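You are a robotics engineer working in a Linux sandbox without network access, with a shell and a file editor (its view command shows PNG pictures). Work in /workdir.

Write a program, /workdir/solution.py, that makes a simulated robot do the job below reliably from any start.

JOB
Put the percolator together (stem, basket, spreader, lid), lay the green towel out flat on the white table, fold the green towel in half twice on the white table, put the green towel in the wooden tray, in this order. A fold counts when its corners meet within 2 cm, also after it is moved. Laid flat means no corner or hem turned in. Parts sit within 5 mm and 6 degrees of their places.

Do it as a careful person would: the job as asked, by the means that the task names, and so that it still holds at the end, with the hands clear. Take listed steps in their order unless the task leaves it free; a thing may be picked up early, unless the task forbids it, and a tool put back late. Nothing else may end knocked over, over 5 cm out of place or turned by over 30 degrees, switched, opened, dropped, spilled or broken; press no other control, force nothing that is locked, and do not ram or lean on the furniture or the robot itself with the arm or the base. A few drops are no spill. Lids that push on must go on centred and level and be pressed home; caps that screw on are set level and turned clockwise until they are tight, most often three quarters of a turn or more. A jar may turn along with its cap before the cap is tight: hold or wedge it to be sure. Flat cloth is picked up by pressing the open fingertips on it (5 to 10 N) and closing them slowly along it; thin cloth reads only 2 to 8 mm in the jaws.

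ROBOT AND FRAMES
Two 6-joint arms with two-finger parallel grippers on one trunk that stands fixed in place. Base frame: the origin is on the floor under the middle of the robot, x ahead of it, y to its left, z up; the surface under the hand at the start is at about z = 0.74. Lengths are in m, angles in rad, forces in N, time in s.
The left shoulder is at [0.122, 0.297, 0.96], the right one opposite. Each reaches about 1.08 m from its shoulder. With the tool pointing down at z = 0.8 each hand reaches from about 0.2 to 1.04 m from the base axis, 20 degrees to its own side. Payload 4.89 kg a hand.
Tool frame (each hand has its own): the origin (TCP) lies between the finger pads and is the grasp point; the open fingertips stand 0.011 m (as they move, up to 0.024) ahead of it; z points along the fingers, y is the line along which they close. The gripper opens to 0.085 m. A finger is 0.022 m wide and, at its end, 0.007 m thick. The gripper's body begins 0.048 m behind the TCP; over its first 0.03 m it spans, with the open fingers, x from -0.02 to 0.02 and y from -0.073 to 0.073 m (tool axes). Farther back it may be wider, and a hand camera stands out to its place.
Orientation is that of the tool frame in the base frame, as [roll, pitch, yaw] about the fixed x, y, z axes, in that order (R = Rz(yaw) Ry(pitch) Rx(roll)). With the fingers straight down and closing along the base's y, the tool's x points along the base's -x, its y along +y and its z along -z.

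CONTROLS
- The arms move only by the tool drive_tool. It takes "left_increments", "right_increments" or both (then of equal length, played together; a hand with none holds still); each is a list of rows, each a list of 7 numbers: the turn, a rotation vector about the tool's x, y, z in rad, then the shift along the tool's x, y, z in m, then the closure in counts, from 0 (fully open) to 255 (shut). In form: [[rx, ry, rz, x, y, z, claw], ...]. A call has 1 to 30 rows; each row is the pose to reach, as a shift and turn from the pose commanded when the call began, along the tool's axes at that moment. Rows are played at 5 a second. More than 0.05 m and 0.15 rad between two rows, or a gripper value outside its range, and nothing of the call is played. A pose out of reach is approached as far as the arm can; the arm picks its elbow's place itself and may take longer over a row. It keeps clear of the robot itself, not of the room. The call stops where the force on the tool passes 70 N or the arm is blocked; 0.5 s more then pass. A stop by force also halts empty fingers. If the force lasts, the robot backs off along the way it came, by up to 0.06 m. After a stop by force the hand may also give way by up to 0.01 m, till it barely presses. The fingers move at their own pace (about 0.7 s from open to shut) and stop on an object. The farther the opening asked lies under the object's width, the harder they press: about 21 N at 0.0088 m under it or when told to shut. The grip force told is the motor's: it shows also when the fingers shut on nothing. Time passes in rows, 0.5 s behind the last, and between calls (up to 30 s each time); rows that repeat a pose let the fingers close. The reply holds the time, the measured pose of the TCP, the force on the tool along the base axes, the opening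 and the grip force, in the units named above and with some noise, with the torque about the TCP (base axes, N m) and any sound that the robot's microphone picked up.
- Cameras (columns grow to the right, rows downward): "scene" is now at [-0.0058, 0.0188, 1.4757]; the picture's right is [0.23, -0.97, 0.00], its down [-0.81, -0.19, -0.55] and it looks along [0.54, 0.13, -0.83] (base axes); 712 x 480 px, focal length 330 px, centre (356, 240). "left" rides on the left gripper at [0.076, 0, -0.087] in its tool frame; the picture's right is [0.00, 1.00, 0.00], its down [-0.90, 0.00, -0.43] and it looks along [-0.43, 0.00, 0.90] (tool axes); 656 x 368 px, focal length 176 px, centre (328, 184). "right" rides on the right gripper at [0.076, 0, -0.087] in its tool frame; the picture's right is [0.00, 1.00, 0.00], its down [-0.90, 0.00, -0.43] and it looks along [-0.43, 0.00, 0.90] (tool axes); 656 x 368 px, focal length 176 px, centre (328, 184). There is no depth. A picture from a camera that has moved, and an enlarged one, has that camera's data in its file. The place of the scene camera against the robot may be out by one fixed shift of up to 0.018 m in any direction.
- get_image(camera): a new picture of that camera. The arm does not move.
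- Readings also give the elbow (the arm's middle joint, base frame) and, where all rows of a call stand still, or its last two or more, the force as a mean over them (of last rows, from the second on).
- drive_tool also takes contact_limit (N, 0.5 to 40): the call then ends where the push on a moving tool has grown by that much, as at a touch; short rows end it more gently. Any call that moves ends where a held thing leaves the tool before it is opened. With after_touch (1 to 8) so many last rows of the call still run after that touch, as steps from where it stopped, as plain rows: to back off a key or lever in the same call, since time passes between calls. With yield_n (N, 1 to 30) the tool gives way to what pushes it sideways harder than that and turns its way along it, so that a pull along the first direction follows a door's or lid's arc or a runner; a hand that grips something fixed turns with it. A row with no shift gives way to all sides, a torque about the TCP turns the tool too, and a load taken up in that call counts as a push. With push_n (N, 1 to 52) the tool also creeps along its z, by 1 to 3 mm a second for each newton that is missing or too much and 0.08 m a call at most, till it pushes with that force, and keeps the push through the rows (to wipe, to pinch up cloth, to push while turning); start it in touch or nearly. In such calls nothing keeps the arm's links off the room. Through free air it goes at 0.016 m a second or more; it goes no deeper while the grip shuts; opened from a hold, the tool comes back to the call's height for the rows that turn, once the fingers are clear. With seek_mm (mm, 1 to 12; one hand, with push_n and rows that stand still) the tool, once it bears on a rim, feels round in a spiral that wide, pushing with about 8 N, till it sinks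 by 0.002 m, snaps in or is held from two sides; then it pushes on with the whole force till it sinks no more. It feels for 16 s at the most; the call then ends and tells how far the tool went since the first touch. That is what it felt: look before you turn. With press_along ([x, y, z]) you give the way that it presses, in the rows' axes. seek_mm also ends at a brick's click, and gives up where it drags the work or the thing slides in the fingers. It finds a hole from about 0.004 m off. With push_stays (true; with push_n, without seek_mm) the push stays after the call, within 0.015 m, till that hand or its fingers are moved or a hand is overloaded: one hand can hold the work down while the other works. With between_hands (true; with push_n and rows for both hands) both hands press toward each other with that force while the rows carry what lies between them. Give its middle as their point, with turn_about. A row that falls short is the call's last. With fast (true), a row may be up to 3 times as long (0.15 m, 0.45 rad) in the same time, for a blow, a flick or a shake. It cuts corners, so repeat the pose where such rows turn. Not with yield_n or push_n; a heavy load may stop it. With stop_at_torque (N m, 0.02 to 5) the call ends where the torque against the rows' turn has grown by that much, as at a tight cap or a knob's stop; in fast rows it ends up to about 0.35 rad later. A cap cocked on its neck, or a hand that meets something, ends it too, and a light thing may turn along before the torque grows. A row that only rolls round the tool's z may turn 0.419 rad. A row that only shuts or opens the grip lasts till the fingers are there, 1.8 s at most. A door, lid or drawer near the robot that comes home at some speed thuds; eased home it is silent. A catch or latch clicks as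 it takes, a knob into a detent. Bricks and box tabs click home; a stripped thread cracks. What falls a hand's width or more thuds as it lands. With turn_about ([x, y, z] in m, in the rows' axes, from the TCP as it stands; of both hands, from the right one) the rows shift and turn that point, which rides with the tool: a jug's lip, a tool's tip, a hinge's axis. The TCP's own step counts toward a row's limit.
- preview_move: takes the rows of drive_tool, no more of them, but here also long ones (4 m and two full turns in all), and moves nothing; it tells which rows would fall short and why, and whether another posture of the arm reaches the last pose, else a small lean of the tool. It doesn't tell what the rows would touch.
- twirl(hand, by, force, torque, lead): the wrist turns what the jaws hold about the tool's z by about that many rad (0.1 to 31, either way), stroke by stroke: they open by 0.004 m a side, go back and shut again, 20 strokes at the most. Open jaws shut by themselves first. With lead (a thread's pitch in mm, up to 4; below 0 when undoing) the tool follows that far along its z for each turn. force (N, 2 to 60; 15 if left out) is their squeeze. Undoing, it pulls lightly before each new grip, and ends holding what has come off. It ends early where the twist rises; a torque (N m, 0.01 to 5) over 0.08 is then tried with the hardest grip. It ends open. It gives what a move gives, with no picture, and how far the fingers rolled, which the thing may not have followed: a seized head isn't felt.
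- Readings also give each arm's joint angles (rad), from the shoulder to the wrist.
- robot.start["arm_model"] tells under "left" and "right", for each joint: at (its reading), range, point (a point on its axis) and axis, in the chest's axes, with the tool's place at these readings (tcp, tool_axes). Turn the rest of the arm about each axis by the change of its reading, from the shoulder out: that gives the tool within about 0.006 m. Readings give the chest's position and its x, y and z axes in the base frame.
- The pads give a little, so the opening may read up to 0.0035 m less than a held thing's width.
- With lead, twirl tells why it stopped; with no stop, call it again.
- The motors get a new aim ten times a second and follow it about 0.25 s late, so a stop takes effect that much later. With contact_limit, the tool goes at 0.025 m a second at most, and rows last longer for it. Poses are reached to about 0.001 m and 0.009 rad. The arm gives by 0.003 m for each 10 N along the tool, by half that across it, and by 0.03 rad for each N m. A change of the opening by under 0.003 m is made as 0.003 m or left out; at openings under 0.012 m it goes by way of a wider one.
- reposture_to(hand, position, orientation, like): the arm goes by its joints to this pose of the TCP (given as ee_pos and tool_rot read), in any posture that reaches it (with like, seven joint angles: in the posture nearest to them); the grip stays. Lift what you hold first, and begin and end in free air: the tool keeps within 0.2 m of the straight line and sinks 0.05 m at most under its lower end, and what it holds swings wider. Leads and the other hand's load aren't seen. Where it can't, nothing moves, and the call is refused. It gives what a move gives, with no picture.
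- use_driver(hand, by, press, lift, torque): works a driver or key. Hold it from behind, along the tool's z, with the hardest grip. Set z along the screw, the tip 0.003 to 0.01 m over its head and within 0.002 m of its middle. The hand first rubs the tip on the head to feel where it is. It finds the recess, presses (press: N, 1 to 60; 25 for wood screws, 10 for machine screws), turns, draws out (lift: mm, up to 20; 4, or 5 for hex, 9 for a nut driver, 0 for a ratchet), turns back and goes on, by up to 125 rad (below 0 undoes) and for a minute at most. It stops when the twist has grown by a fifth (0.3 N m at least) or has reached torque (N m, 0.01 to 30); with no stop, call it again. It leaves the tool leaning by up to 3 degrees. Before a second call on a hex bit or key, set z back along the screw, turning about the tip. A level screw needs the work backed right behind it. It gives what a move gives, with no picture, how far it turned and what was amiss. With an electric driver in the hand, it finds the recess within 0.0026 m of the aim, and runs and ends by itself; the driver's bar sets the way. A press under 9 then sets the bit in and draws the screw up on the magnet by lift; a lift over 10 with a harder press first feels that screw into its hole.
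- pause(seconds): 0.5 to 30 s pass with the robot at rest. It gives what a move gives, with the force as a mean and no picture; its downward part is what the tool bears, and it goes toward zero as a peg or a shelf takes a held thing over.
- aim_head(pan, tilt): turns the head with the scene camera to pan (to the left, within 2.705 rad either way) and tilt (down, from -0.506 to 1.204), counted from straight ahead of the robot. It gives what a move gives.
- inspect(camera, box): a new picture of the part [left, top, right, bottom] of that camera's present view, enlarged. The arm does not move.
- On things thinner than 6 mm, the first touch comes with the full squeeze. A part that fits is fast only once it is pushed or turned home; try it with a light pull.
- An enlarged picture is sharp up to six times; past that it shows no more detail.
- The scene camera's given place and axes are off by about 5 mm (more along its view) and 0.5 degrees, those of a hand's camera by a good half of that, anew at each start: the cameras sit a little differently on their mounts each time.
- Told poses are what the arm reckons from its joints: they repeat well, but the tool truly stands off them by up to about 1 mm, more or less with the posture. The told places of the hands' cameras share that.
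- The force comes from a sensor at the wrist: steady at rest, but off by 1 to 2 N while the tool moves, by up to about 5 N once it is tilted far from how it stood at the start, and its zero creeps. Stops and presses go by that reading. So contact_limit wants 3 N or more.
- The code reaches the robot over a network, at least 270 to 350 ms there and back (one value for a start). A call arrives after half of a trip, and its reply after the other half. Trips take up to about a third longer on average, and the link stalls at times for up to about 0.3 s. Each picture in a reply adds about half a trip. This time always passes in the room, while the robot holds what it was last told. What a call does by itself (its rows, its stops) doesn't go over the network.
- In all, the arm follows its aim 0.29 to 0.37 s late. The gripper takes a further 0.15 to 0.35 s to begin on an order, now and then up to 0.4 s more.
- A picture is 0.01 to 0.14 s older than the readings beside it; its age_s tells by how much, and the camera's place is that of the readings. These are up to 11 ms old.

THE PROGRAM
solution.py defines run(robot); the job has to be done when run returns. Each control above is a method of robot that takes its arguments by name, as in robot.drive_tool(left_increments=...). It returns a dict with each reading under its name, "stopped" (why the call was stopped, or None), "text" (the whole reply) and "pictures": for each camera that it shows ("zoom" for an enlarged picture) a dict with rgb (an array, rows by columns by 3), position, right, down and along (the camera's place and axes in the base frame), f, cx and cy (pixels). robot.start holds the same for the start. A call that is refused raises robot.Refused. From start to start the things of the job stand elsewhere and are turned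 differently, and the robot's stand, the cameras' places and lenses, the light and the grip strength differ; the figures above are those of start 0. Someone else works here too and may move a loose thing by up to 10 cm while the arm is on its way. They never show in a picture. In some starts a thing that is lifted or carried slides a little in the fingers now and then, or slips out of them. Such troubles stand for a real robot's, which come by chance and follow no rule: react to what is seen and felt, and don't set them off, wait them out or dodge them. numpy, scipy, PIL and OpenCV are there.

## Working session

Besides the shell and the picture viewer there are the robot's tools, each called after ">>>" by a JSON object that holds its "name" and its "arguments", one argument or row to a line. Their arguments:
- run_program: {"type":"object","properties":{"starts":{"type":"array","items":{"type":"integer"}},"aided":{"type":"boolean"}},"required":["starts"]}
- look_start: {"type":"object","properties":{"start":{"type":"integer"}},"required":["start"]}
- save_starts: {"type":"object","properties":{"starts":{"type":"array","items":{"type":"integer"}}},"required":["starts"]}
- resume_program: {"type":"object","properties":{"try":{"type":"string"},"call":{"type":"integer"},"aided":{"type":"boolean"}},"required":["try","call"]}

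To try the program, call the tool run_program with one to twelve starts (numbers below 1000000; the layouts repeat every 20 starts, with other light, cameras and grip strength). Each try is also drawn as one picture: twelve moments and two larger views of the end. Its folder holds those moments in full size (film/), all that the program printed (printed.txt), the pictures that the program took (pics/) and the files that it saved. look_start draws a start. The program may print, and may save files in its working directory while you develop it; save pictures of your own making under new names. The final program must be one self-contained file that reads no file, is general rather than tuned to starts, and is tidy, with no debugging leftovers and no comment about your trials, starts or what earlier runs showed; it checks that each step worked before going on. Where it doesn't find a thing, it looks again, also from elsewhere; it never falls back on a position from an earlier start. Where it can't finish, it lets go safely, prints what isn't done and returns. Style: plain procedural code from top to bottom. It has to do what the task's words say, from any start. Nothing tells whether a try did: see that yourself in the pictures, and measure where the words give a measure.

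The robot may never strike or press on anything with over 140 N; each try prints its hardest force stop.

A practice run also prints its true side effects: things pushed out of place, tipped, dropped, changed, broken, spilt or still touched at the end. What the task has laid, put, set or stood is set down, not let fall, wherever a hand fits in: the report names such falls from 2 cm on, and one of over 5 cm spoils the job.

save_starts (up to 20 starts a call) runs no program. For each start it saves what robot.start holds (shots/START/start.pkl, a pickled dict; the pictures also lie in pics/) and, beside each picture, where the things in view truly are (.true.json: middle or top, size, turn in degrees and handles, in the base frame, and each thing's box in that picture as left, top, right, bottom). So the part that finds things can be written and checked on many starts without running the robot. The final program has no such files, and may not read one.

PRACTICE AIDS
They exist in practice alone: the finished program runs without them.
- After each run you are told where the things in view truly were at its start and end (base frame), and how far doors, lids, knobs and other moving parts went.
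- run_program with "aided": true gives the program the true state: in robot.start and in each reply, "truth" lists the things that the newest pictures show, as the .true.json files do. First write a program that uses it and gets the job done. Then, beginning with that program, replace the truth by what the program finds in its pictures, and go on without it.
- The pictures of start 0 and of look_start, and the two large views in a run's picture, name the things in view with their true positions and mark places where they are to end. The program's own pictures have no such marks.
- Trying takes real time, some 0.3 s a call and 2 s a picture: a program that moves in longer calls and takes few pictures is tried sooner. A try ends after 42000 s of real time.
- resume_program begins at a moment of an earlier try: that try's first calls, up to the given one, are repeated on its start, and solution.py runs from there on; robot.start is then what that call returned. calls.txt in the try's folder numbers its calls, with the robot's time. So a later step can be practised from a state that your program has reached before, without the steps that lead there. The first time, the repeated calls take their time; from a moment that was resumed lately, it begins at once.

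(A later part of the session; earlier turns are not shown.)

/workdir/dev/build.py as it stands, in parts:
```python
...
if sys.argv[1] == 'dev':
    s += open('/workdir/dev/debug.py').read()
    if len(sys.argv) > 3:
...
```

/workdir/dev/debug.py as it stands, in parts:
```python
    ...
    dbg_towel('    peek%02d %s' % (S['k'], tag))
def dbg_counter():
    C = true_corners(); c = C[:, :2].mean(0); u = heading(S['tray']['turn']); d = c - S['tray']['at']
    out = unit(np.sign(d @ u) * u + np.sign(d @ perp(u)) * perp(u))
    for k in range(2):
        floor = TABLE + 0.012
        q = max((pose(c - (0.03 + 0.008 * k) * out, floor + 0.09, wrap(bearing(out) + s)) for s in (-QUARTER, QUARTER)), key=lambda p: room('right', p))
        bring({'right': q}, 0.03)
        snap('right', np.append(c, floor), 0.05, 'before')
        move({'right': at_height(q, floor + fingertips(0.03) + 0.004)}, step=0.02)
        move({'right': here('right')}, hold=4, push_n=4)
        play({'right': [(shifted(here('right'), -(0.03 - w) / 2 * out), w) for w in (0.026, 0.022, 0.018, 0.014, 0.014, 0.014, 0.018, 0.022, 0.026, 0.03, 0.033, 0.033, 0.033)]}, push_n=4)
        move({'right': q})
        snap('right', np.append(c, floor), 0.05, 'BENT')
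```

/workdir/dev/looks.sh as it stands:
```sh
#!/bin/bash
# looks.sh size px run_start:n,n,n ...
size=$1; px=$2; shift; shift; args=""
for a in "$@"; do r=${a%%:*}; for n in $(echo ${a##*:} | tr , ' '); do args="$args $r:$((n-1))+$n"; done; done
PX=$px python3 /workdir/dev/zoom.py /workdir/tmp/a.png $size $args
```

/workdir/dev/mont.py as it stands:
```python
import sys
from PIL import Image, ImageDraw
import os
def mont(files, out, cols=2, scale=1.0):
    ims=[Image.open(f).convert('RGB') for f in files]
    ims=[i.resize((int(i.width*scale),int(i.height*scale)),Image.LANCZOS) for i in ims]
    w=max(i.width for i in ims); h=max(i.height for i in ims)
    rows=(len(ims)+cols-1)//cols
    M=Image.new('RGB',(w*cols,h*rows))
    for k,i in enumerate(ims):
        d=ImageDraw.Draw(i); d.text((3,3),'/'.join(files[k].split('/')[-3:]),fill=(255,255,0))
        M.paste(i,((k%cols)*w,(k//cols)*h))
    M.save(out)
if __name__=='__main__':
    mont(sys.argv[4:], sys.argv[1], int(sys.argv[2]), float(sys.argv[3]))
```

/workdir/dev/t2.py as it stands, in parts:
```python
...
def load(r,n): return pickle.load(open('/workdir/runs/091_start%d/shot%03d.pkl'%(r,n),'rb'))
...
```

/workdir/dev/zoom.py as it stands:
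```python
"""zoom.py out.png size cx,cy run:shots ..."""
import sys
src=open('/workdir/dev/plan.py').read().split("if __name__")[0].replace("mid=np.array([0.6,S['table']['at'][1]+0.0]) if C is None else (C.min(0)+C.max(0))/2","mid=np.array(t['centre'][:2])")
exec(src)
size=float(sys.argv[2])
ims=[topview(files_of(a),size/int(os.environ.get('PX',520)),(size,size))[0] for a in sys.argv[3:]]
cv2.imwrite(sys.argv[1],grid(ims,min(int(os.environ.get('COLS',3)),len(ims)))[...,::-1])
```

```bash
cd /workdir; sed -i '/dbg_counter()/d' src/z_run.py; python3 - <<'E'
s=open('dev/debug.py').read(); open('dev/debug.py','w').write(s[:s.index('def dbg_counter')])
E
awk '($1>=297 && $1<=413) || ($1>=696 && $1<=755)' runs/098_start168/log.txt | sed 's/  */ /g; s/d01.*23//' | grep -vE 'truth|smoothed' | cut -c1-190
```

```text
299 694/1917 pack #73 [296. 298. 224. 226.] fill 0.975
299 694/1917 TURN OVER 0.020 [0.685 0.2493] -0.045
302 703/1924 still there 0.985 0.997
306 712/1948 pinched (left [ 0.5793 0.151 0.7657 -1.6115] 0.0008 0)
307 712/1950 peek22 pinched [[839,356,741],[835,356,743],[539,369,747],[543,368,741]] open 0.510 top 0.754  (4 300 296 296 292 7)
312 718/1968 peek23 shut [[834,349,741],[831,348,743],[537,373,748],[540,371,741]] open 0.510 top 0.751  (3 298 294 295 291 7)
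317 728/1977 pack #78 [299. 297. 225. 227.] fill 0.973
317 728/1977 TURN OVER 0.024 [0.6771 0.2464] -0.074
320 738/1984 still there 0.989 0.994
324 747/2005 pinched (left [ 0.566 0.1516 0.7657 -1.6432] 0.0000 31)
325 747/2007 peek24 pinched [[834,349,741],[831,348,743],[536,370,747],[539,369,741]] open 0.510 top 0.750  (3 298 295 295 292 6)
330 753/2028 peek25 shut [[827,337,741],[824,337,743],[532,374,748],[535,373,741]] open 0.510 top 0.750  (3 297 294 294 291 7)
335 763/2036 pack #83 [298. 298. 226. 227.] fill 0.971
335 763/2036 TURN OVER 0.023 [0.6653 0.2421] -0.122
337 771/2043 still there 0.984 0.993
341 779/2056 pinched (left [ 0.5511 0.1509 0.768 -1.6902] 0.0000 31)
342 779/2057 peek26 pinched [[827,337,741],[824,337,743],[532,374,748],[535,373,741]] open 0.510 top 0.750  (3 297 294 294 291 7)
347 786/2071 peek27 shut [[826,334,741],[823,334,743],[531,375,748],[534,374,741]] open 0.510 top 0.750  (3 297 294 294 291 7)
351 795/2079 pack #88 [299. 298. 225. 227.] fill 0.969
351 795/2079 TURN OVER 0.021 [0.6629 0.2411] -0.137
353 803/2084 still there 0.990 0.995
357 812/2106 pinched (left [ 0.546 0.1531 0.7665 -1.7045] 0.0059 6)
358 812/2108 peek28 pinched [[826,335,741],[823,334,743],[528,371,745],[532,370,741]] open 0.490 top 0.756  (3 300 296 297 293 5)
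360 820/2159 pinched (left [ 0.5533 0.1612 0.7824 -1.7045] 0.0059 6) (right [0.6255 0.1355 0.7659 3.0079] 0.0020 38)
361 820/2162 peek29 traced [[825,335,741],[821,335,743],[525,363,746],[529,362,741]] open 0.480 top 0.775  (4 301 297 297 293 6)
366 827/2208 peek30 shut [[825,335,741],[821,334,743],[526,365,747],[530,364,741]] open 0.500 top 0.764  (4 300 296 296 292 7)
371 838/2267 pack #93 [227. 298. 226. 165.] fill 1.304
374 849/2334 pinched (left [ 0.5289 0.3421 0.7659 -1.69 ] 0.0023 38) (right [0.5214 0.1494 0.7769 3.0043] 0.0023 38)
375 849/2337 peek31 traced [[824,334,741],[820,333,743],[533,366,766],[536,366,762]] open 0.500 top 0.775  (4 293 290 289 286 5)
378 853/2367 far end #96 [0.8136 0.2291] -0.057 -0.065 0.828 (0.274 0.285) (0.096 -0.079)
378 853/2367 more {'left': array([-0.003 , 0.0004]), 'right': array([ 0.0129, -0.0018])} held [0.0224 0.0241]
380 859/2405 peek32 down [[821,334,742],[818,334,744],[805,336,776],[803,337,773]] open 0.250 top 0.776  (3 37 35 34 32 3)
387 874/2464 pack #99 [229. 229. 144. 140.] fill 0.967
394 893/2486 pack #102 [228. 230. 146. 144.] fill 0.958
394 893/2486 FOLDED [[819,335,741],[816,335,743],[824,334,744],[818,338,748]] open 0.250 top 0.764  (3 5 7 8 6 8)
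397 903/2493 tray 0.952 [ 0.003 -0.003] -0.035
397 903/2494 CARRY [0.5817 0.1626] -1.596 -1.396 0.039
398 906/2496 swivel {'left': array([ 0.7431, 0.227 , 0.7555, -0.046 , 0. , 0. ])} 11 11
407 926/2540 pack #105 [224. 225. 148. 169.] fill 0.935
410 936/2547 tray 0.951 [0. 0.] 0.000
413 942/2552 LOOK 0 #108 spread 0.246
413 942/2553 corners #108 0.87 c3:116 0.85 c1:0 0.72 c3:249 0.68 c2:237 0.50 c3:113 0.50 c3:240
413 942/2553 first {'worth': 0.8667312392909835, 'hand': 'right', 'pose': array([ 0.4723, 0.1971, 0.7693, -0.4139, 0. , 0. ]), 'point': -2.7602906817760835, 'score': 0.8684536511043747}
696 1658/4833 pack #156 [232. 235. 148. 142.] fill 0.957
696 1658/4833 FOLDED [[804,359,750],[809,356,743],[810,351,743],[814,351,741]] open 0.260 top 0.754  (9 12 15 5 7 4)
699 1668/4841 tray 0.949 [0. 0.] 0.000
699 1668/4841 CARRY [0.5817 0.1626] -1.596 -1.396 0.039
700 1671/4844 swivel {'left': array([0.7561, 0.233 , 0.7555, 0.1525, 0. , 0. ])} 10 10
709 1692/4887 pack #159 [229. 233. 148. 143.] fill 0.957
709 1692/4887 CARRY [0.5817 0.1626] -1.596 -1.396 0.039
710 1699/4891 swivel {'left': array([ 0.5825, 0.1968, 0.7555, -1.8759, 0. , 0. ])} 3 3
719 1716/4916 pack #161 [229. 232. 148. 144.] fill 0.956
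719 1716/4916 CARRY [0.5817 0.1626] -1.596 -1.396 0.039
720 1722/4920 swivel {'left': array([ 0.5816, 0.1905, 0.7555, -1.8527, 0. , 0. ])} 3 3
729 1739/4944 pack #163 [230. 232. 148. 145.] fill 0.956
729 1739/4944 CARRY [0.5817 0.1626] -1.596 -1.396 0.039
730 1745/4947 swivel {'left': array([ 0.5817, 0.1904, 0.7555, -1.8561, 0. , 0. ])} 3 3
739 1762/4968 pack #165 [229. 232. 148. 145.] fill 0.958
739 1762/4968 CARRY [0.5817 0.1626] -1.596 -1.396 0.039
740 1768/4972 swivel {'left': array([0.5814, 0.1904, 0.7555, 1.2838, 0. , 0. ])} 3 3
749 1785/4996 pack #167 [228. 232. 147. 146.] fill 0.955
752 1795/5004 tray 0.950 [0. 0.003] 0.000
755 1800/5009 LOOK 0 #170 spread 0.236
755 1800/5009 corners #170 0.93 c0:133 0.72 c2:261 0.72 c3:221 0.66 c1:12 0.50 c0:130 0.50 c0:238
755 1800/5009 first {'worth': 0.9264190674719376, 'hand': 'right', 'pose': array([ 0.4679, 0.1813, 0.7693, -0.3458, 0. , 0. ]), 'point': -2.669111844912095, 'score': 0.9295039613458829}
```

```bash
cd /workdir; d=runs/098_start168; python3 dev/mont.py tmp/b1.png 4 0.58 $d/peek22* $d/peek24* $d/peek26* $d/peek28*; COLS=4 dev/looks.sh 0.5 380 098_168:102,105,159,163; cp tmp/a.png tmp/b2.png; python3 dev/mont.py tmp/a.png 1 1 tmp/b1.png tmp/b2.png; sed -n 708,722p $d/calls.txt; awk '($1>=696 && $1<=755) || $1>975' $d/log.txt | grep -E 'truth|swivel|CARRY' | sed 's/  */ /g; s/d01.*23//' | cut -c1-130
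```

```text
708 1692.8 s inspect
709 1693.3 s inspect
710 1698.6 s drive_tool
711 1701.4 s drive_tool
712 1702.9 s drive_tool
713 1704.9 s drive_tool
714 1706.9 s drive_tool
715 1708.3 s drive_tool
716 1709.7 s drive_tool
717 1715.8 s drive_tool
718 1716.2 s inspect
719 1716.7 s inspect
720 1721.7 s drive_tool
721 1724.5 s drive_tool
722 1726.1 s drive_tool
696 1658/4833 truth [[804,359,750],[809,356,743],[810,351,743],[814,351,741]] open 0.260 top 0.754  (9 12 15 5 7 4)
699 1668/4841 CARRY [0.5817 0.1626] -1.596 -1.396 0.039
700 1671/4844 swivel {'left': array([0.7561, 0.233 , 0.7555, 0.1525, 0. , 0. ])} 10 10
709 1692/4887 truth [[490,289,748],[496,298,743],[501,297,742],[503,300,741]] open 0.270 top 0.758  (11 14 18 5 7 3)
709 1692/4887 CARRY [0.5817 0.1626] -1.596 -1.396 0.039
710 1699/4891 swivel {'left': array([ 0.5825, 0.1968, 0.7555, -1.8759, 0. , 0. ])} 3 3
719 1716/4916 truth [[487,281,749],[493,290,743],[497,289,742],[500,292,741]] open 0.260 top 0.758  (12 14 18 4 7 4)
719 1716/4916 CARRY [0.5817 0.1626] -1.596 -1.396 0.039
720 1722/4920 swivel {'left': array([ 0.5816, 0.1905, 0.7555, -1.8527, 0. , 0. ])} 3 3
729 1739/4944 truth [[487,281,749],[493,290,743],[497,289,742],[500,292,741]] open 0.260 top 0.758  (12 14 18 4 7 4)
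729 1739/4944 CARRY [0.5817 0.1626] -1.596 -1.396 0.039
730 1745/4947 swivel {'left': array([ 0.5817, 0.1904, 0.7555, -1.8561, 0. , 0. ])} 3 3
739 1762/4968 truth [[487,281,749],[493,290,743],[497,289,742],[500,292,741]] open 0.260 top 0.758  (12 14 18 4 7 4)
739 1762/4968 CARRY [0.5817 0.1626] -1.596 -1.396 0.039
740 1768/4972 swivel {'left': array([0.5814, 0.1904, 0.7555, 1.2838, 0. , 0. ])} 3 3
749 1785/4996 truth [[487,281,749],[493,290,743],[497,289,742],[500,292,741]] open 0.260 top 0.758  (12 14 18 4 7 4)
755 1800/5009 truth [[487,281,749],[493,290,743],[497,289,742],[500,292,741]] open 0.260 top 0.758  (12 14 18 4 7 4)
976 2360/6900 truth [[811,371,743],[809,367,741],[808,374,746],[812,374,744]] open 0.260 top 0.756  (4 5 3 8 8 4)
979 2369/6908 CARRY [0.5817 0.1626] -1.596 -1.396 0.039
980 2373/6910 swivel {'left': array([0.7583, 0.2478, 0.7555, 0.2076, 0. , 0. ])} 10 10
989 2392/6950 truth [[497,300,743],[500,296,742],[492,290,746],[496,301,745]] open 0.260 top 0.757  (5 11 2 10 7 11)
989 2392/6950 CARRY [0.5817 0.1626] -1.596 -1.396 0.039
990 2398/6954 swivel {'left': array([ 0.5827, 0.1946, 0.7555, -1.8573, 0. , 0. ])} 3 3
999 2415/6989 truth [[473,245,743],[476,242,742],[470,234,746],[471,246,745]] open 0.270 top 0.757  (4 11 3 10 7 12)
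999 2415/6989 CARRY [0.5817 0.1626] -1.596 -1.396 0.039
```

View /workdir/tmp/a.png

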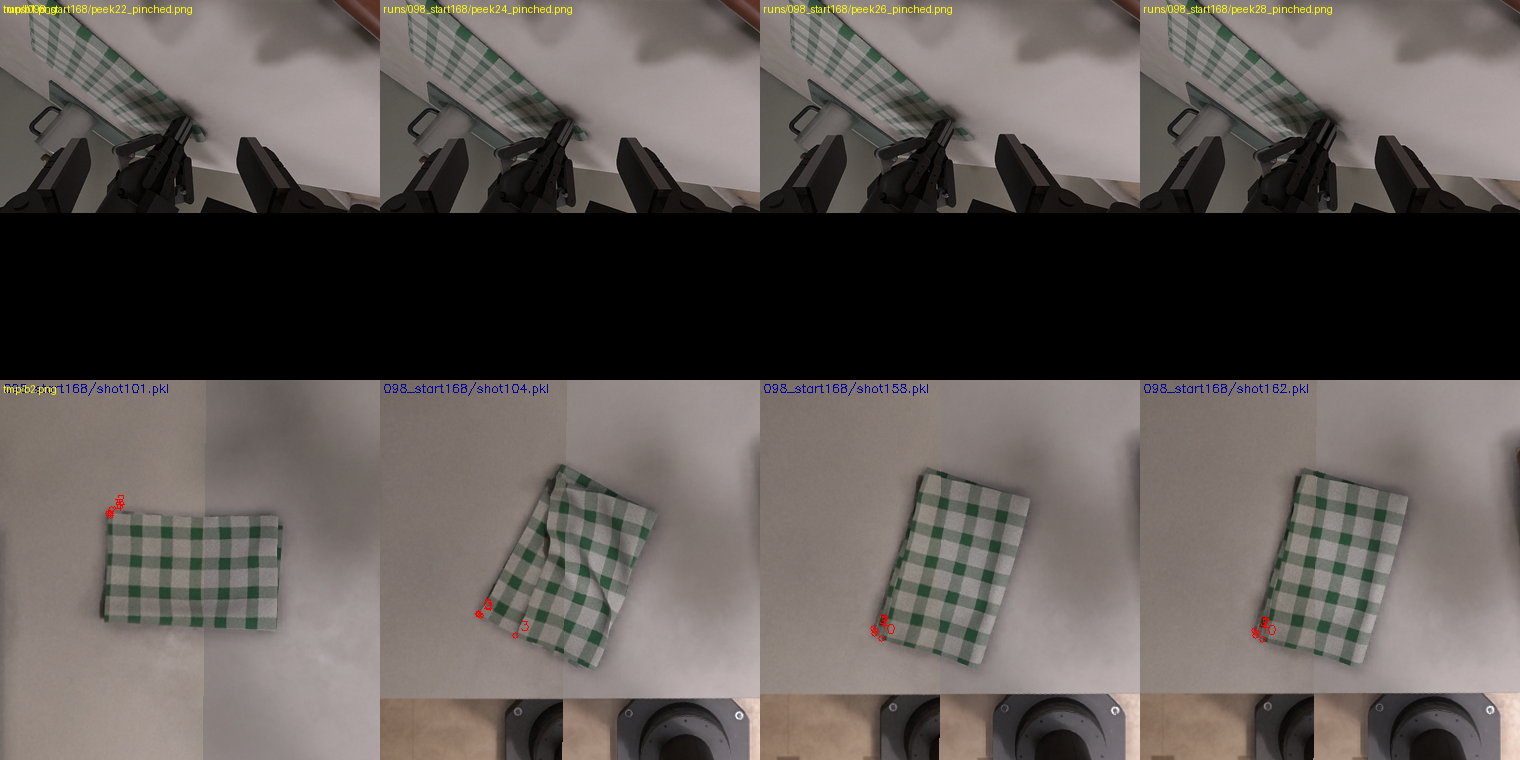

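```bash
cd /workdir; for s in 168 160 172; do grep ' taut 0' runs/098_start$s/log.txt | sed 's/  */ /g' | cut -c1-100; echo; done; ls runs/098_start168 | grep -vE 'shot|peek' ; grep -n "push_n" src/*.py | cut -c1-220; grep pinched runs/098_start168/log.txt | grep -v peek | sed 's/  */ /g' | cut -c1-80 | head -40
```

```text
149 314/679 taut 0.426 (-0.200 -1.300 0.700) (0.800 1.600 0.900) 0.0023 0.0027
168 359/936 taut 0.269 (1.500 -0.900 0.900) (-0.100 2.200 1.100) 0.0027 0.0027
437 1007/2797 taut 0.447 (0.700 -0.800 2.100) (-0.800 3.200 0.400) 0.0039 0.0020
456 1049/2997 taut 0.376 (-0.300 -0.300 1.400) (0.800 1.800 1.100) 0.0039 0.0023
475 1090/3178 taut 0.226 (0.600 0.800 0.900) (0.600 0.500 0.600) 0.0027 0.0023
511 1188/3548 taut 0.454 (1.100 -1.000 1.200) (0.000 2.300 0.700) 0.0023 0.0027
530 1236/3731 taut 0.268 (-0.100 -0.100 0.600) (1.800 1.700 0.600) 0.0023 0.0027
779 1871/5329 taut 0.472 (2.400 -0.600 0.800) (-1.000 2.800 0.300) 0.0027 0.0023
798 1916/5567 taut 0.269 (-0.100 -0.400 0.600) (1.800 1.800 0.100) 0.0027 0.0023

143 338/735 taut 0.446 (0.600 -1.400 -0.300) (-0.500 2.500 0.100) 0.0025 0.0027
162 381/971 taut 0.268 (0.800 -1.100 -0.300) (-1.000 2.200 0.500) 0.0025 0.0025
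238 593/1905 taut 0.390 (0.400 -1.900 -0.400) (-0.300 2.500 0.100) 0.0053 0.0032
257 638/2115 taut 0.370 (1.400 -1.200 -0.300) (-1.300 2.000 -0.400) 0.0035 0.0025
300 750/2578 taut 0.500 (0.800 -1.800 -0.500) (-0.400 2.600 0.200) 0.0025 0.0025
319 799/2802 taut 0.352 (-0.600 -0.800 -1.300) (1.400 2.700 0.400) 0.0025 0.0025
362 906/3165 taut 0.501 (1.200 -1.400 -0.800) (-0.500 3.400 0.100) 0.0025 0.0025
382 953/3380 taut 0.352 (1.500 -1.800 -0.300) (-0.300 3.000 0.500) 0.0025 0.0025
401 1001/3582 taut 0.487 (-1.300 -1.500 -0.400) (1.800 2.500 -0.200) 0.0025 0.0025
420 1048/3791 taut 0.399 (0.500 -1.200 -0.500) (0.400 2.300 0.000) 0.0025 0.0040
461 1155/4153 taut 0.503 (0.900 -1.600 -0.700) (-0.300 2.600 0.200) 0.0025 0.0027
480 1199/4335 taut 0.355 (-0.700 -0.300 -0.500) (1.100 2.000 -0.300) 0.0025 0.0027
523 1299/4658 taut 0.479 (0.600 -1.600 -0.600) (-1.300 2.400 0.100) 0.0025 0.0027
542 1344/4889 taut 0.331 (-0.700 -0.400 -0.400) (0.900 1.700 0.300) 0.0025 0.0027
561 1392/5156 taut 0.496 (0.000 -0.200 -0.400) (-0.200 1.700 0.400) 0.0025 0.0025
581 1445/5432 taut 0.229 (-1.300 -0.500 -0.400) (0.900 1.700 0.500) 0.0027 0.0025

142 312/653 taut 0.381 (1.800 -1.600 0.000) (-1.500 0.800 -0.800) 0.0026 0.0023
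161 351/890 taut 0.230 (2.300 -1.000 -0.100) (-1.300 0.400 -0.600) 0.0026 0.0023
197 440/1286 taut 0.497 (1.900 -1.200 -0.100) (-1.100 0.200 -0.400) 0.0023 0.0023
216 486/1531 taut 0.338 (0.000 -3.000 -0.300) (1.200 2.400 -0.200) 0.0023 0.0023
235 532/1781 taut 0.457 (1.900 -1.000 0.000) (-1.000 0.300 0.700) 0.0023 0.0023
254 576/2054 taut 0.240 (0.600 -0.600 0.000) (-0.200 -0.300 0.200) 0.0023 0.0023
290 669/2454 taut 0.501 (1.500 -0.900 0.600) (-1.500 0.800 0.400) 0.0026 0.0023
309 712/2685 taut 0.232 (1.300 -0.800 0.500) (-1.300 -0.400 0.100) 0.0026 0.0026
345 801/3015 taut 0.468 (1.700 -1.800 0.300) (-1.200 1.300 0.100) 0.0020 0.0023
364 843/3181 taut 0.259 (0.000 -0.500 -0.300) (0.300 -0.200 0.000) 0.0023 0.0023

calls.txt
film
film.png
log.txt
pics
printed.txt
solution.py
src/a_motion.py:198:            arrived = arrived and (off < 0.01 or 'push_n' in options) and turned < 0.06
src/a_motion.py:199:            if S['last']['stopped'] or 'push_n' in options or off > 0.002:
src/c_percolator.py:213:            play({'left': [(here('left'), 0)] * 3}, push_n=10, seek_mm=3, press_along=[float(v) for v in -axes(here('left'))[2]])
src/e_cloth_moves.py:124:        move({hand: here(hand)}, hold=4, push_n=min(force, 8))
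src/e_cloth_moves.py:126:            if play({hand: [(shifted(here(hand), (width - w) / 2 * np.array(toward)), w) for w in (*np.arange(width, 0.019, -0.0065), 0.016)]}, push_n=force):
src/e_cloth_moves.py:130:            if move({hand: shifted(here(hand), 0.3 * opening(hand) * np.array(toward))}, width=0.0, push_n=force):
src/e_cloth_moves.py:230:    arrived = move({h: here(h) for h in keys[0]}, hold=4, push_n=4)
src/e_cloth_moves.py:231:    arrived = arrived and follow([{h: at_height(q, here(h)[2]) for h, q in key.items()} for key in keys[1:]], step=0.015, turn=0.08, hold=1, push_n=4)
131 262/335 pinched (left [ 0.7844 0.2043 0.7682 -0.2337] 0.0027 38)
145 306/630 pinched (right [ 0.5019 0.055 0.7664 -0.765 ] 0.0027 9)
164 350/887 pinched (left [ 0.6299 0.165 0.7654 -0.7585] 0.0027 8)
186 402/1080 pinched (left [0.5141 0.298 0.7654 2.9237] 0.0023 38)
190 413/1134 pinched (left [0.5141 0.286 0.7843 2.9237] 0.0023 38) (right [0.501
198 436/1248 pinched (left [ 0.5059 0.3012 0.7659 -1.5887] 0.0016 38) (right [0.
256 580/1556 pinched (right [0.5388 0.0045 0.7662 3.2661] 0.0023 38)
260 591/1602 pinched (left [ 0.5009 0.2346 0.7659 -1.4463] 0.0016 38) (right [0.
268 613/1696 pinched (left [ 0.5009 0.2346 0.7769 -1.4463] 0.0016 37) (right [0.
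306 712/1948 pinched (left [ 0.5793 0.151 0.7657 -1.6115] 0.0008 0)
324 747/2005 pinched (left [ 0.566 0.1516 0.7657 -1.6432] 0.0000 31)
341 779/2056 pinched (left [ 0.5511 0.1509 0.768 -1.6902] 0.0000 31)
357 812/2106 pinched (left [ 0.546 0.1531 0.7665 -1.7045] 0.0059 6)
360 820/2159 pinched (left [ 0.5533 0.1612 0.7824 -1.7045] 0.0059 6) (right [0.6
374 849/2334 pinched (left [ 0.5289 0.3421 0.7659 -1.69 ] 0.0023 38) (right [0.5
419 960/2603 pinched (right [ 0.4732 0.197 0.7692 -0.4139] 0.0020 38)
433 999/2757 pinched (left [0.826 0.2564 0.7659 0.5469] 0.0039 38)
452 1041/2959 pinched (right [ 0.6398 0.0612 0.7666 -0.2528] 0.0023 38)
471 1081/3133 pinched (left [0.6581 0.0028 0.7662 1.1955] 0.0027 38)
493 1139/3332 pinched (right [ 0.5919 0.3096 0.7684 -1.6545] 0.0066 4)
507 1180/3509 pinched (left [0.7712 0.2309 0.7652 0.8813] 0.0023 38)
526 1228/3702 pinched (right [0.597 0.243 0.7663 0.5239] 0.0027 15)
551 1286/3834 pinched (left [ 0.541 0.2388 0.7666 -2.9713] 0.0027 17)
555 1298/3874 pinched (left [ 0.5415 0.2274 0.7843 -2.9713] 0.0027 18) (right [0
563 1319/3955 pinched (left [ 0.5321 0.2417 0.7659 -1.5005] 0.0020 38) (right [0
610 1446/4198 pinched (right [0.5182 0.0205 0.7664 3.2772] 0.0043 5)
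614 1458/4242 pinched (left [ 0.4781 0.2493 0.7659 -1.4352] 0.0016 32) (right [0
622 1480/4326 pinched (left [ 0.4781 0.2493 0.7769 -1.4352] 0.0016 32) (right [0
659 1576/4536 pinched (left [ 0.585 0.1186 0.7663 -1.4902] 0.0051 27)
662 1584/4568 pinched (left [ 0.5892 0.1282 0.7824 -1.4902] 0.0023 15) (right [0
676 1614/4698 pinched (left [ 0.5269 0.2939 0.7659 -1.4451] 0.0023 38) (right [0
761 1820/5071 pinched (right [ 0.4686 0.1817 0.7697 -0.3458] 0.0023 34)
775 1862/5273 pinched (left [0.7578 0.2186 0.7654 0.9384] 0.0027 8)
794 1907/5521 pinched (right [0.5995 0.2686 0.7664 0.4077] 0.0023 38)
819 1965/5720 pinched (left [ 0.5416 0.2423 0.7656 -2.8918] 0.0023 38)
823 1977/5780 pinched (left [ 0.5413 0.23 0.7843 -2.8918] 0.0023 38) (right [0.5
831 1998/5872 pinched (left [ 0.5322 0.2446 0.7659 -1.521 ] 0.0020 38) (right [0
889 2145/6185 pinched (right [0.5219 0.0178 0.7662 3.1882] 0.0031 5)
893 2156/6229 pinched (left [ 0.5022 0.2494 0.7659 -1.5241] 0.0020 38) (right [0
901 2178/6321 pinched (left [ 0.5022 0.2494 0.7769 -1.5241] 0.0016 38) (right [0
```

```bash
cd /workdir; awk '($1>=174 && $1<=206) || ($1>=276 && $1<=338)' runs/098_start160/log.txt | sed 's/  */ /g; s/d01.*23 (/(/; s/array//; s/\(\.[0-9][0-9][0-9]\)[0-9]*/\1/g' | grep -vE 'truth|smoothed|slack' | cut -c1-170; d=runs/098_start160; python3 dev/mont.py tmp/b1.png 3 0.75 $d/peek11* $d/peek12* $d/peek10*;  COLS=4 dev/looks.sh 0.56 380 098_160:43,50,57,64; cp tmp/a.png tmp/b2.png; python3 dev/mont.py tmp/a.png 1 1 tmp/b1.png tmp/b2.png
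```

```text
174 406/1077 LOOK 1 #43 spread 0.910
174 406/1078 near hem 0.950 [ 0.531 -0.06 ] [0.521 0.234]
174 406/1078 sheet c2: 3 z 7 b0.00 h0.05 s18 | c3: 0 z 2 b0.02 h0.62 s19 | c0:10 z 2 b0.73 h0.63 s29 | c1: 1 z16 b0.02 h0.03 s13 | 0.970 0.756
179 420/1088 still there 0.983 0.995
183 433/1138 pinched (left [ 0.536 0.199 0.765 -3.008] 0.003 4)
187 445/1193 pinched (left [ 0.537 0.185 0.784 -3.008] 0.003 3) (right [ 0.536 -0.034 0.765 1.604] 0.002 28)
188 445/1196 peek11 traced [[960,270,741],[526,193,747],[539,-46,765],[969,-26,743]] open 0.930 top 0.777 (440 526 296 240 494 431)
195 468/1316 pinched (left [ 0.528 0.200 0.765 -1.537] 0.002 24) (right [ 0.536 -0.034 0.776 1.604] 0.002 28)
196 468/1319 peek12 traced [[960,269,741],[522,241,764],[538,-46,777],[969,-26,743]] open 0.960 top 0.778 (439 527 295 287 521 432)
196 468/1324 lay again -1 [0.6 0.103] 0.020
197 479/1389 stopped: short 0.002 0.005
206 498/1451 LOOK 2 #50 spread 0.173
206 498/1452 corners #50 0.87 c0:77 0.85 c3:42 0.82 c2:50 0.69 c1:6 0.50 c2:41 0.50 c3:29
206 498/1452 first {'worth': 0.751, 'hand': 'right', 'pose': ([ 0.893, 0.016, 0.768, -0.069, 0.279, -0.019]), 'point': -2.519, 'score': 0.816}
276 671/2249 LOOK 3 #57 spread 0.589
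276 671/2250 near hem 0.543 [0.379 0.061 ] [0.403 0.345]
276 671/2250 corners #57 0.96 c2:1 0.93 c3:1 0.78 c1:26 0.61 c0:51 0.50 c1:14 0.50 c0:37
276 671/2250 first {'worth': 1.035, 'hand': 'right', 'pose': ([ 0.615, -0.004, 0.769, 0.027, 0. , 0. ]), 'point': -0.746, 'score': 0.926}
282 695/2302 pinched (right [ 0.616 -0.004 0.765 0.027] 0.003 3)
283 697/2310 lay 0.132 end [ 0.875 -0.2 ] way -1.047 margin 0.025
286 706/2353 peek23 hanging [[562,317,1012],[538,422,774],[539,293,872],[570,355,1246]] open 0.140 top 1.272 (261 143 237 162 477 380)
289 716/2402 peek24 laid [[786,-18,741],[630,226,741],[759,50,741],[884,-209,741]] open 0.590 top 0.776 (289 73 214 218 503 287)
291 722/2432 corners #58 0.91 c1:1 0.66 c1:146 0.63 c2:102 0.50 c1:3
291 722/2432 next {'worth': 1.022, 'hand': 'left', 'pose': ([ 0.638, 0.191, 0.769, -0.104, 0. , 0. ]), 'point': 2.236, 'score': 0.914}
296 740/2531 pinched (left [ 0.638 0.192 0.765 -0.104] 0.005 4)
300 750/2578 stopped: stopped in row 7 (right hand): the force on the tool changed by as much as was asked; the commanded pose now lies on the row's line, as far along as
300 750/2578 taut 0.500 (0.800 -1.800 -0.500) (-0.400 2.600 0.200) 0.002 0.002
301 750/2580 peek26 taut [[562,72,741],[413,389,928],[543,262,747],[688,-53,923]] open 0.330 top 0.957 (397 191 254 256 520 388)
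301 750/2581 lay 0.115 end [0.425 0.1 ] way 3.403 margin 0.037
303 755/2605 peek27 hanging [[721,83,806],[668,429,1001],[747,279,811],[806,-58,999]] open 0.290 top 1.032 (400 197 253 254 506 390)
305 761/2635 peek28 laid [[576,51,741],[356,353,776],[607,238,741],[497,-141,773]] open 0.540 top 0.806 (375 189 210 278 513 395)
310 771/2687 corners #59 0.95 c2:0 0.84 c1:3 0.77 c3:159 0.71 c0:211 0.64 c1:164 0.61 c0:0
310 771/2687 next {'worth': 1.055, 'hand': 'left', 'pose': ([ 0.604, 0.186, 0.769, -0.375, 0. , 0. ]), 'point': 0.409, 'score': 0.953}
315 790/2764 pinched (left [ 0.605 0.185 0.765 -0.375] 0.003 4)
319 799/2802 stopped: stopped in row 3 (left hand): the force on the tool changed by as much as was asked; the commanded pose now lies on the row's line, as far along as 
319 799/2802 taut 0.352 (-0.600 -0.800 -1.300) (1.400 2.700 0.400) 0.002 0.002
320 799/2804 peek30 taut [[524,-27,741],[527,397,741],[616,337,923],[490,-11,923]] open 0.310 top 0.955 (424 417 185 211 448 370)
320 799/2804 lay 0.020 end [0.425 0.16 ] way 3.142 margin 0.051
322 804/2828 peek31 hanging [[717,-58,780],[721,368,780],[749,341,1001],[750,-19,999]] open 0.220 top 1.033 (426 457 224 224 445 360)
324 810/2857 peek32 laid [[621,-74,741],[612,361,741],[430,340,773],[431,-17,773]] open 0.680 top 0.805 (435 457 200 185 420 357)
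329 818/2895 corners #60 0.57 c3:55 0.50 c0:13
329 818/2895 next None
338 832/2926 LOOK 4 #64 spread 0.665
338 832/2926 near hem 0.586 [ 0.436 -0.037] [0.471 0.224]
338 832/2926 corners #64 0.94 c0:0 0.88 c1:21 0.66 c3:50 0.50 c3:51 0.50 c0:1 0.50 c0:3
338 832/2927 first {'worth': 1.051, 'hand': 'right', 'pose': ([ 0.616, -0.040, 0.769, -0.175, 0. , 0. ]), 'point': -0.967, 'score': 0.938}
```

View /workdir/tmp/a.png

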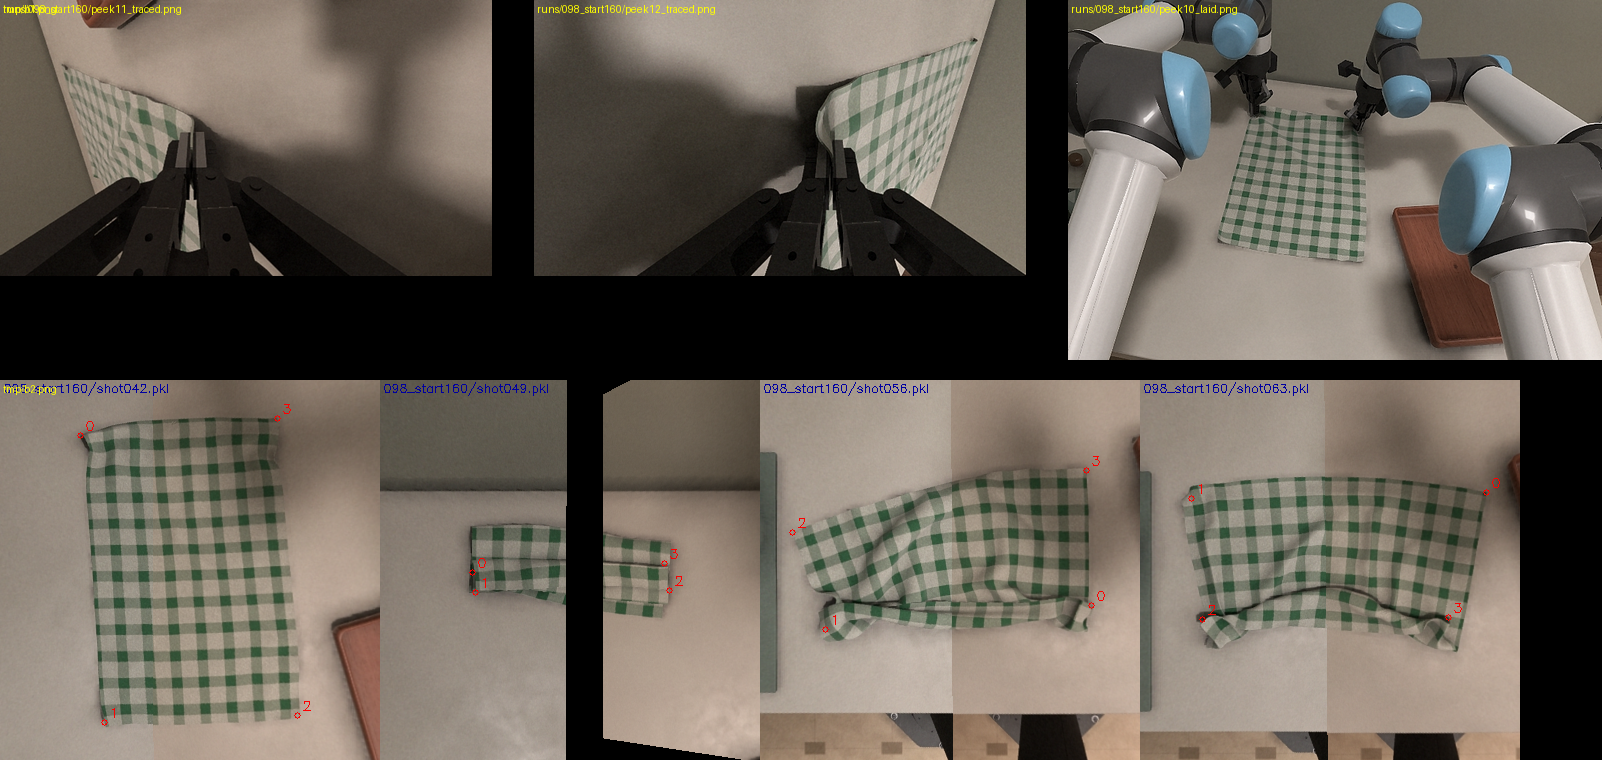

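```bash
cd /workdir; grep -B3 'next None' runs/098_start160/log.txt runs/097_start1{43,48,53}/log.txt | grep corners | sed 's/  */ /g' | cut -c1-140; python3 - <<'E'
import pickle,cv2,numpy as np
ims=[]
for d,n in (('098_start160',53),('098_start160',60),('097_start143',116),('097_start148',42)):
    s=pickle.load(open('runs/%s/shot%03d.pkl'%(d,n),'rb')); ims.append(cv2.resize(s['pic']['rgb'],(656,368))); print({h:q.round(2) for h,q in s['asked'].items()}, s['pic']['rgb'].shape)
cv2.imwrite('tmp/a.png',np.vstack([np.hstack(ims[:2]),np.hstack(ims[2:])])[...,::-1])
E
grep -n -A14 "^def camera_over" src/b_seeing.py; grep -n -A22 "^def picture" src/b_seeing.py; awk '$1>=168 && $1<=174' runs/098_start168/log.txt | cut -c1-150;  awk '$1>=181 && $1<=186' runs/097_start141/log.txt | cut -c1-150
```

```text
runs/098_start160/log.txt-267 658/2225 corners #53 0.64 c1:25 0.58 c0:63 0.50 c2:24
runs/098_start160/log.txt-329 818/2895 corners #60 0.57 c3:55 0.50 c0:13
runs/098_start160/log.txt-490 1218/4417 corners #75 0.76 c2:54 0.72 c2:55 0.61 c1:23 0.58 c2:58 0.50 c1:18
runs/097_start143/log.txt-366 877/3525 corners #94 0.62 c3:132 0.59 c3:0 0.50 c3:114
runs/097_start143/log.txt-390 939/3953 corners #99 0.93 c0:1 0.50 c0:2
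runs/097_start143/log.txt-413 998/4309 corners #104 0.65 c3:67 0.64 c3:102 0.64 c3:95 0.50 c3:78
runs/097_start143/log.txt-550 1345/6250 corners #116 0.65 c2:81 0.60 c3:53 0.50 c1:18
runs/097_start148/log.txt-173 394/1296 corners #42 0.58 c0:58 0.50 c3:10
runs/097_start148/log.txt-388 1009/5286 corners #64 0.58 c3:24 0.55 c2:83 0.50 c2:54
runs/097_start153/log.txt-225 504/2229 corners #48 0.90 c2:3 0.69 c3:45 0.63 c0:45 0.61 c1:35 0.58 c3:44 0.50 c0:30
{'left': array([0.58, 0.2 , 1.12, 1.57, 0.  , 0.  ]), 'right': array([ 0.42, -0.02,  0.81, -0.78,  0.  ,  0.  ])} (368, 656, 3)
{'left': array([0.42, 0.33, 0.81, 0.77, 0.  , 0.  ]), 'right': array([ 0.58,  0.12,  1.12, -1.57,  0.  ,  0.  ])} (368, 656, 3)
{'left': array([0.58, 0.18, 1.12, 1.57, 0.  , 0.  ]), 'right': array([ 0.43, -0.05,  0.81, -2.15,  0.  ,  0.  ])} (368, 656, 3)
{'left': array([0.48, 0.33, 0.81, 2.15, 0.  , 0.  ]), 'right': array([ 0.63,  0.1 ,  1.12, -1.57,  0.  ,  0.  ])} (368, 656, 3)
34:def camera_over(hand, xy, z, yaw, free=room):
35-    """The pose that puts the hand's camera over a point, or as near to that as the arm has room for."""
36-    return within_reach(hand, pose(np.asarray(xy) + 0.076 * heading(yaw), z, yaw), free)
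37-
38-
39-def sample(image, uv):
40-    uv = np.asarray(uv - 0.5, np.float32)
41-    return cv2.remap(image, uv[..., 0], uv[..., 1], cv2.INTER_LINEAR)
42-
43-
44-def open_view(pic, uv):
45-    """Which of these points lie in the picture and clear of the hand's own open fingers."""
46-    h, w = pic['rgb'].shape[:2]
47-    side, down = np.abs(uv[..., 0] - pic['cx']) / pic['f'], (uv[..., 1] - pic['cy']) / pic['f']
48-    hand = (down > 0.1) & (side < 0.55 + 1.25 * (down - 0.1)) & ((side > 0.27) | (down > 0.53))
16:def picture(hand, centre=None, radius=0.0):
17-    """A picture from a hand's camera: whole, or enlarged to what lies within radius of a point."""
18-    if centre is None:
19-        pic = S['robot'].get_image(camera=hand)['pictures'][hand]
20-    else:
21-        q, lens = measured(hand), S['lens'][hand]
22-        R, size = axes(q), np.array(lens['rgb'].shape[1::-1], float)
23-        camera = dict(lens, position=q[:3] + R @ lens['position'], **{k: R @ lens[k] for k in ('right', 'down', 'along')})
24-        uv = project(camera, [centre + radius * np.append(heading(a), 0) for a in np.arange(12) * np.pi / 6])
25-        low, high = np.clip([uv.min(0), uv.max(0)], 0, size)
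26-        half = size / 2 * np.clip(((high - low) / size).max(), 1 / 5, 0.99)
27-        middle = np.clip((low + high) / 2, half, size - half)
28-        pic = S['robot'].inspect(camera=hand, box=[int(v) for v in (*(middle - half), *(middle + half))])['pictures']['zoom']
29-    pic = remounted(dict(pic, position=np.asarray(pic['position'])), S['mount'][hand])
30-    dbg_picture(pic)
31-    return pic
32-
33-
34-def camera_over(hand, xy, z, yaw, free=room):
35-    """The pose that puts the hand's camera over a point, or as near to that as the arm has room for."""
36-    return within_reach(hand, pose(np.asarray(xy) + 0.076 * heading(yaw), z, yaw), free)
37-
38-
168  359/936   stopped: stopped in row 5 (right hand): the force on the tool changed by as much as was asked; the commanded pose now lies on the row's
168  359/936   taut 0.269 (1.500 -0.900 0.900) (-0.100 2.200 1.100) 0.0027 0.0027
169  359/938     peek08 taut [[770,100,922],[667,279,741],[763,358,756],[591,330,924]] open 0.290 top 0.956 d01,02,03,12,13,23 (274 306 291 125 204 24
169  359/939   lay 1.849 end [0.925 0.16 ] way 0.000 margin 0.033
171  365/975     peek09 hanging [[385,16,1159],[370,24,773],[405,290,777],[379,302,1158]] open 0.070 top 1.192 d01,02,03,12,13,23 (386 470 286 268 474
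172  373/1015   stopped: short  0.012 0.020
181  390/1140   stopped: stopped in row 5 (left hand): the force on the tool changed by as much as was asked; the commanded pose now lies on the row's
181  390/1140   taut 0.241 (1.500 -2.300 0.400) (-1.600 1.700 0.000) 0.0029 0.0025
182  390/1143     peek08 taut [[476,79,925],[628,-128,746],[479,-199,742],[626,-124,924]] open 0.300 top 0.955 d01,02,03,12,13,23 (313 332 252 165 178
182  390/1143   lay 0.124 end [0.925 0.   ] way 0.000 margin 0.045
184  395/1189     peek09 hanging [[388,124,1160],[355,137,772],[369,-150,770],[376,-125,1160]] open 0.100 top 1.189 d01,02,03,12,13,23 (389 477 249 28
185  403/1241   stopped: short  0.001 0.002
185  403/1241   next False
```

View /workdir/tmp/a.png

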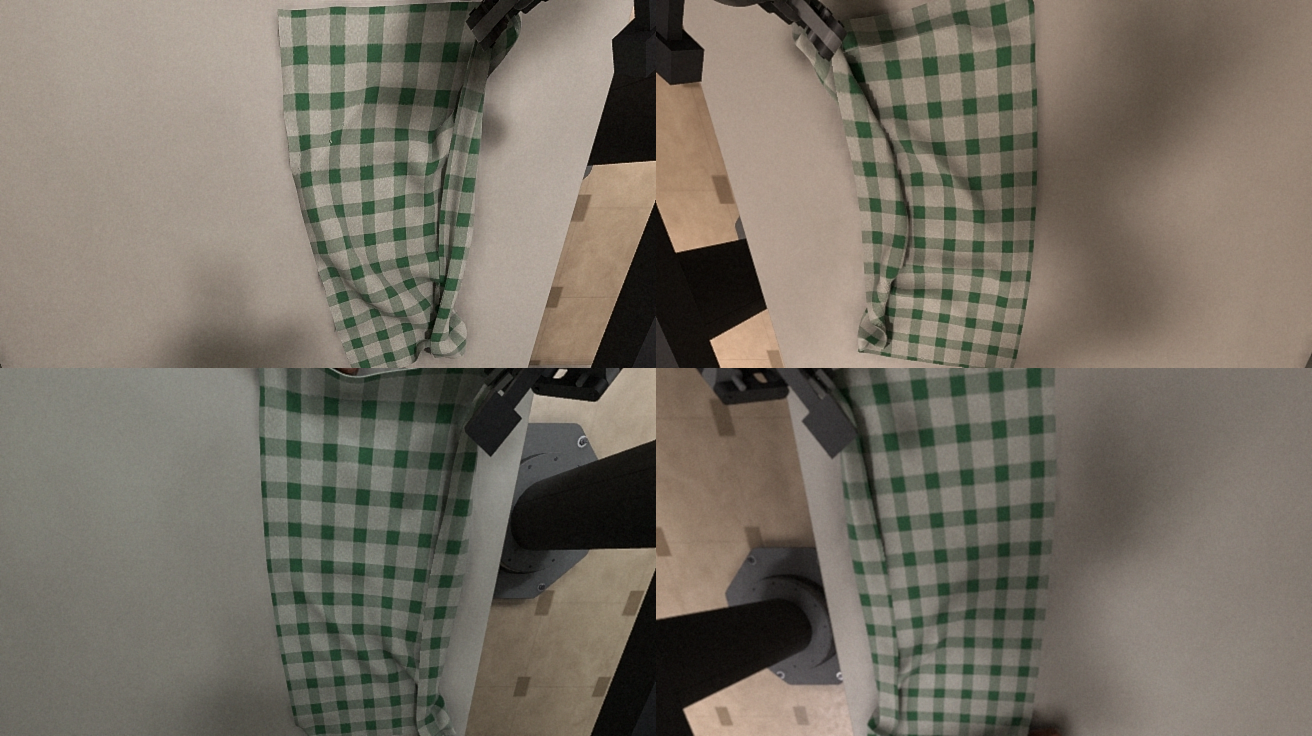

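```bash
cd /workdir; d=runs/098_start172; awk '$1>=519 && $1<=566' $d/log.txt | sed 's/  */ /g; s/d01.*23 (/(/; s/array//; s/\(\.[0-9][0-9][0-9]\)[0-9]*/\1/g' | grep -vE 'still' | cut -c1-150; COLS=4 PX=380 python3 dev/zoom.py tmp/b2.png 0.34 098_172:92+93 098_172:95+96 098_172:98+99 098_172:105; python3 dev/mont.py tmp/b1.png 2 1 $(ls $d/peek* | tail -8 | head -4); python3 dev/mont.py tmp/a.png 1 0.9 tmp/b1.png tmp/b2.png
```

```text
523 1243/4257 pack #93 [229. 229. 143. 146.] fill 0.958
523 1243/4257 truth [[788,237,741],[785,237,743],[801,236,741],[789,240,745]] open 0.260 top 0.764 (3 13 5 16 5 13)
526 1254/4268 peek66 smoothed [[788,237,741],[785,237,743],[801,236,741],[790,242,744]] open 0.260 top 0.764 (3 13 6 16 7 12)
530 1262/4274 pack #96 [230. 231. 145. 148.] fill 0.952
530 1262/4274 truth [[788,237,741],[785,237,743],[801,236,741],[790,242,744]] open 0.260 top 0.764 (3 13 6 16 7 12)
530 1262/4274 FOLDED [[788,237,741],[785,237,743],[801,236,741],[790,242,744]] open 0.260 top 0.764 (3 13 6 16 7 12)
533 1271/4281 tray 0.955 [0.003 0.003] 0.000
533 1271/4282 CARRY [0.521 0.000] -1.676 -1.676 0.030
534 1275/4284 swivel {'left': ([0.731, 0.120, 0.755, 0.079, 0. , 0. ])} 10 10
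543 1296/4334 pack #99 [230. 228. 143. 148.] fill 0.950
543 1296/4334 truth [[421,75,741],[421,72,743],[425,88,741],[417,77,744]] open 0.260 top 0.764 (3 13 5 16 6 13)
543 1296/4334 CARRY [0.521 0.000] -1.676 -1.676 0.030
549 1312/4373 pinched (left [ 0.584 -0.070 0.769 -1.685] 0.005 5)
550 1312/4376 peek67 pinched [[421,73,741],[421,70,743],[425,86,741],[418,72,746]] open 0.250 top 0.764 (3 13 5 16 4 16)
552 1320/4416 pinched (left [ 0.578 -0.060 0.782 -1.685] 0.002 30) (right [ 0.502 -0.067 0.765 -0.114] 0.003 31)
553 1320/4418 peek68 traced [[422,74,741],[421,71,743],[426,86,741],[416,63,749]] open 0.240 top 0.772 (3 12 14 15 11 26)
558 1328/4468 peek69 shut [[419,71,741],[419,68,743],[423,83,741],[413,60,749]] open 0.240 top 0.772 (3 12 14 15 11 26)
560 1334/4505 peek70 in [[386,-278,746],[384,-283,747],[388,-270,747],[379,-298,753]] open 0.240 top 0.795 (5 8 22 13 16 30)
565 1345/4526 tray 0.718 [0. 0.] 0.000
565 1345/4526 pack #105 [217. 228. 150. 155.] fill 0.935
565 1345/4526 truth [[387,-277,746],[384,-282,747],[388,-269,747],[379,-296,754]] open 0.260 top 0.770 (5 8 22 13 16 29)
565 1345/4526 AWAY [[387,-277,746],[384,-282,747],[388,-269,747],[379,-296,754]] open 0.260 top 0.770 (5 8 22 13 16 29)
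```

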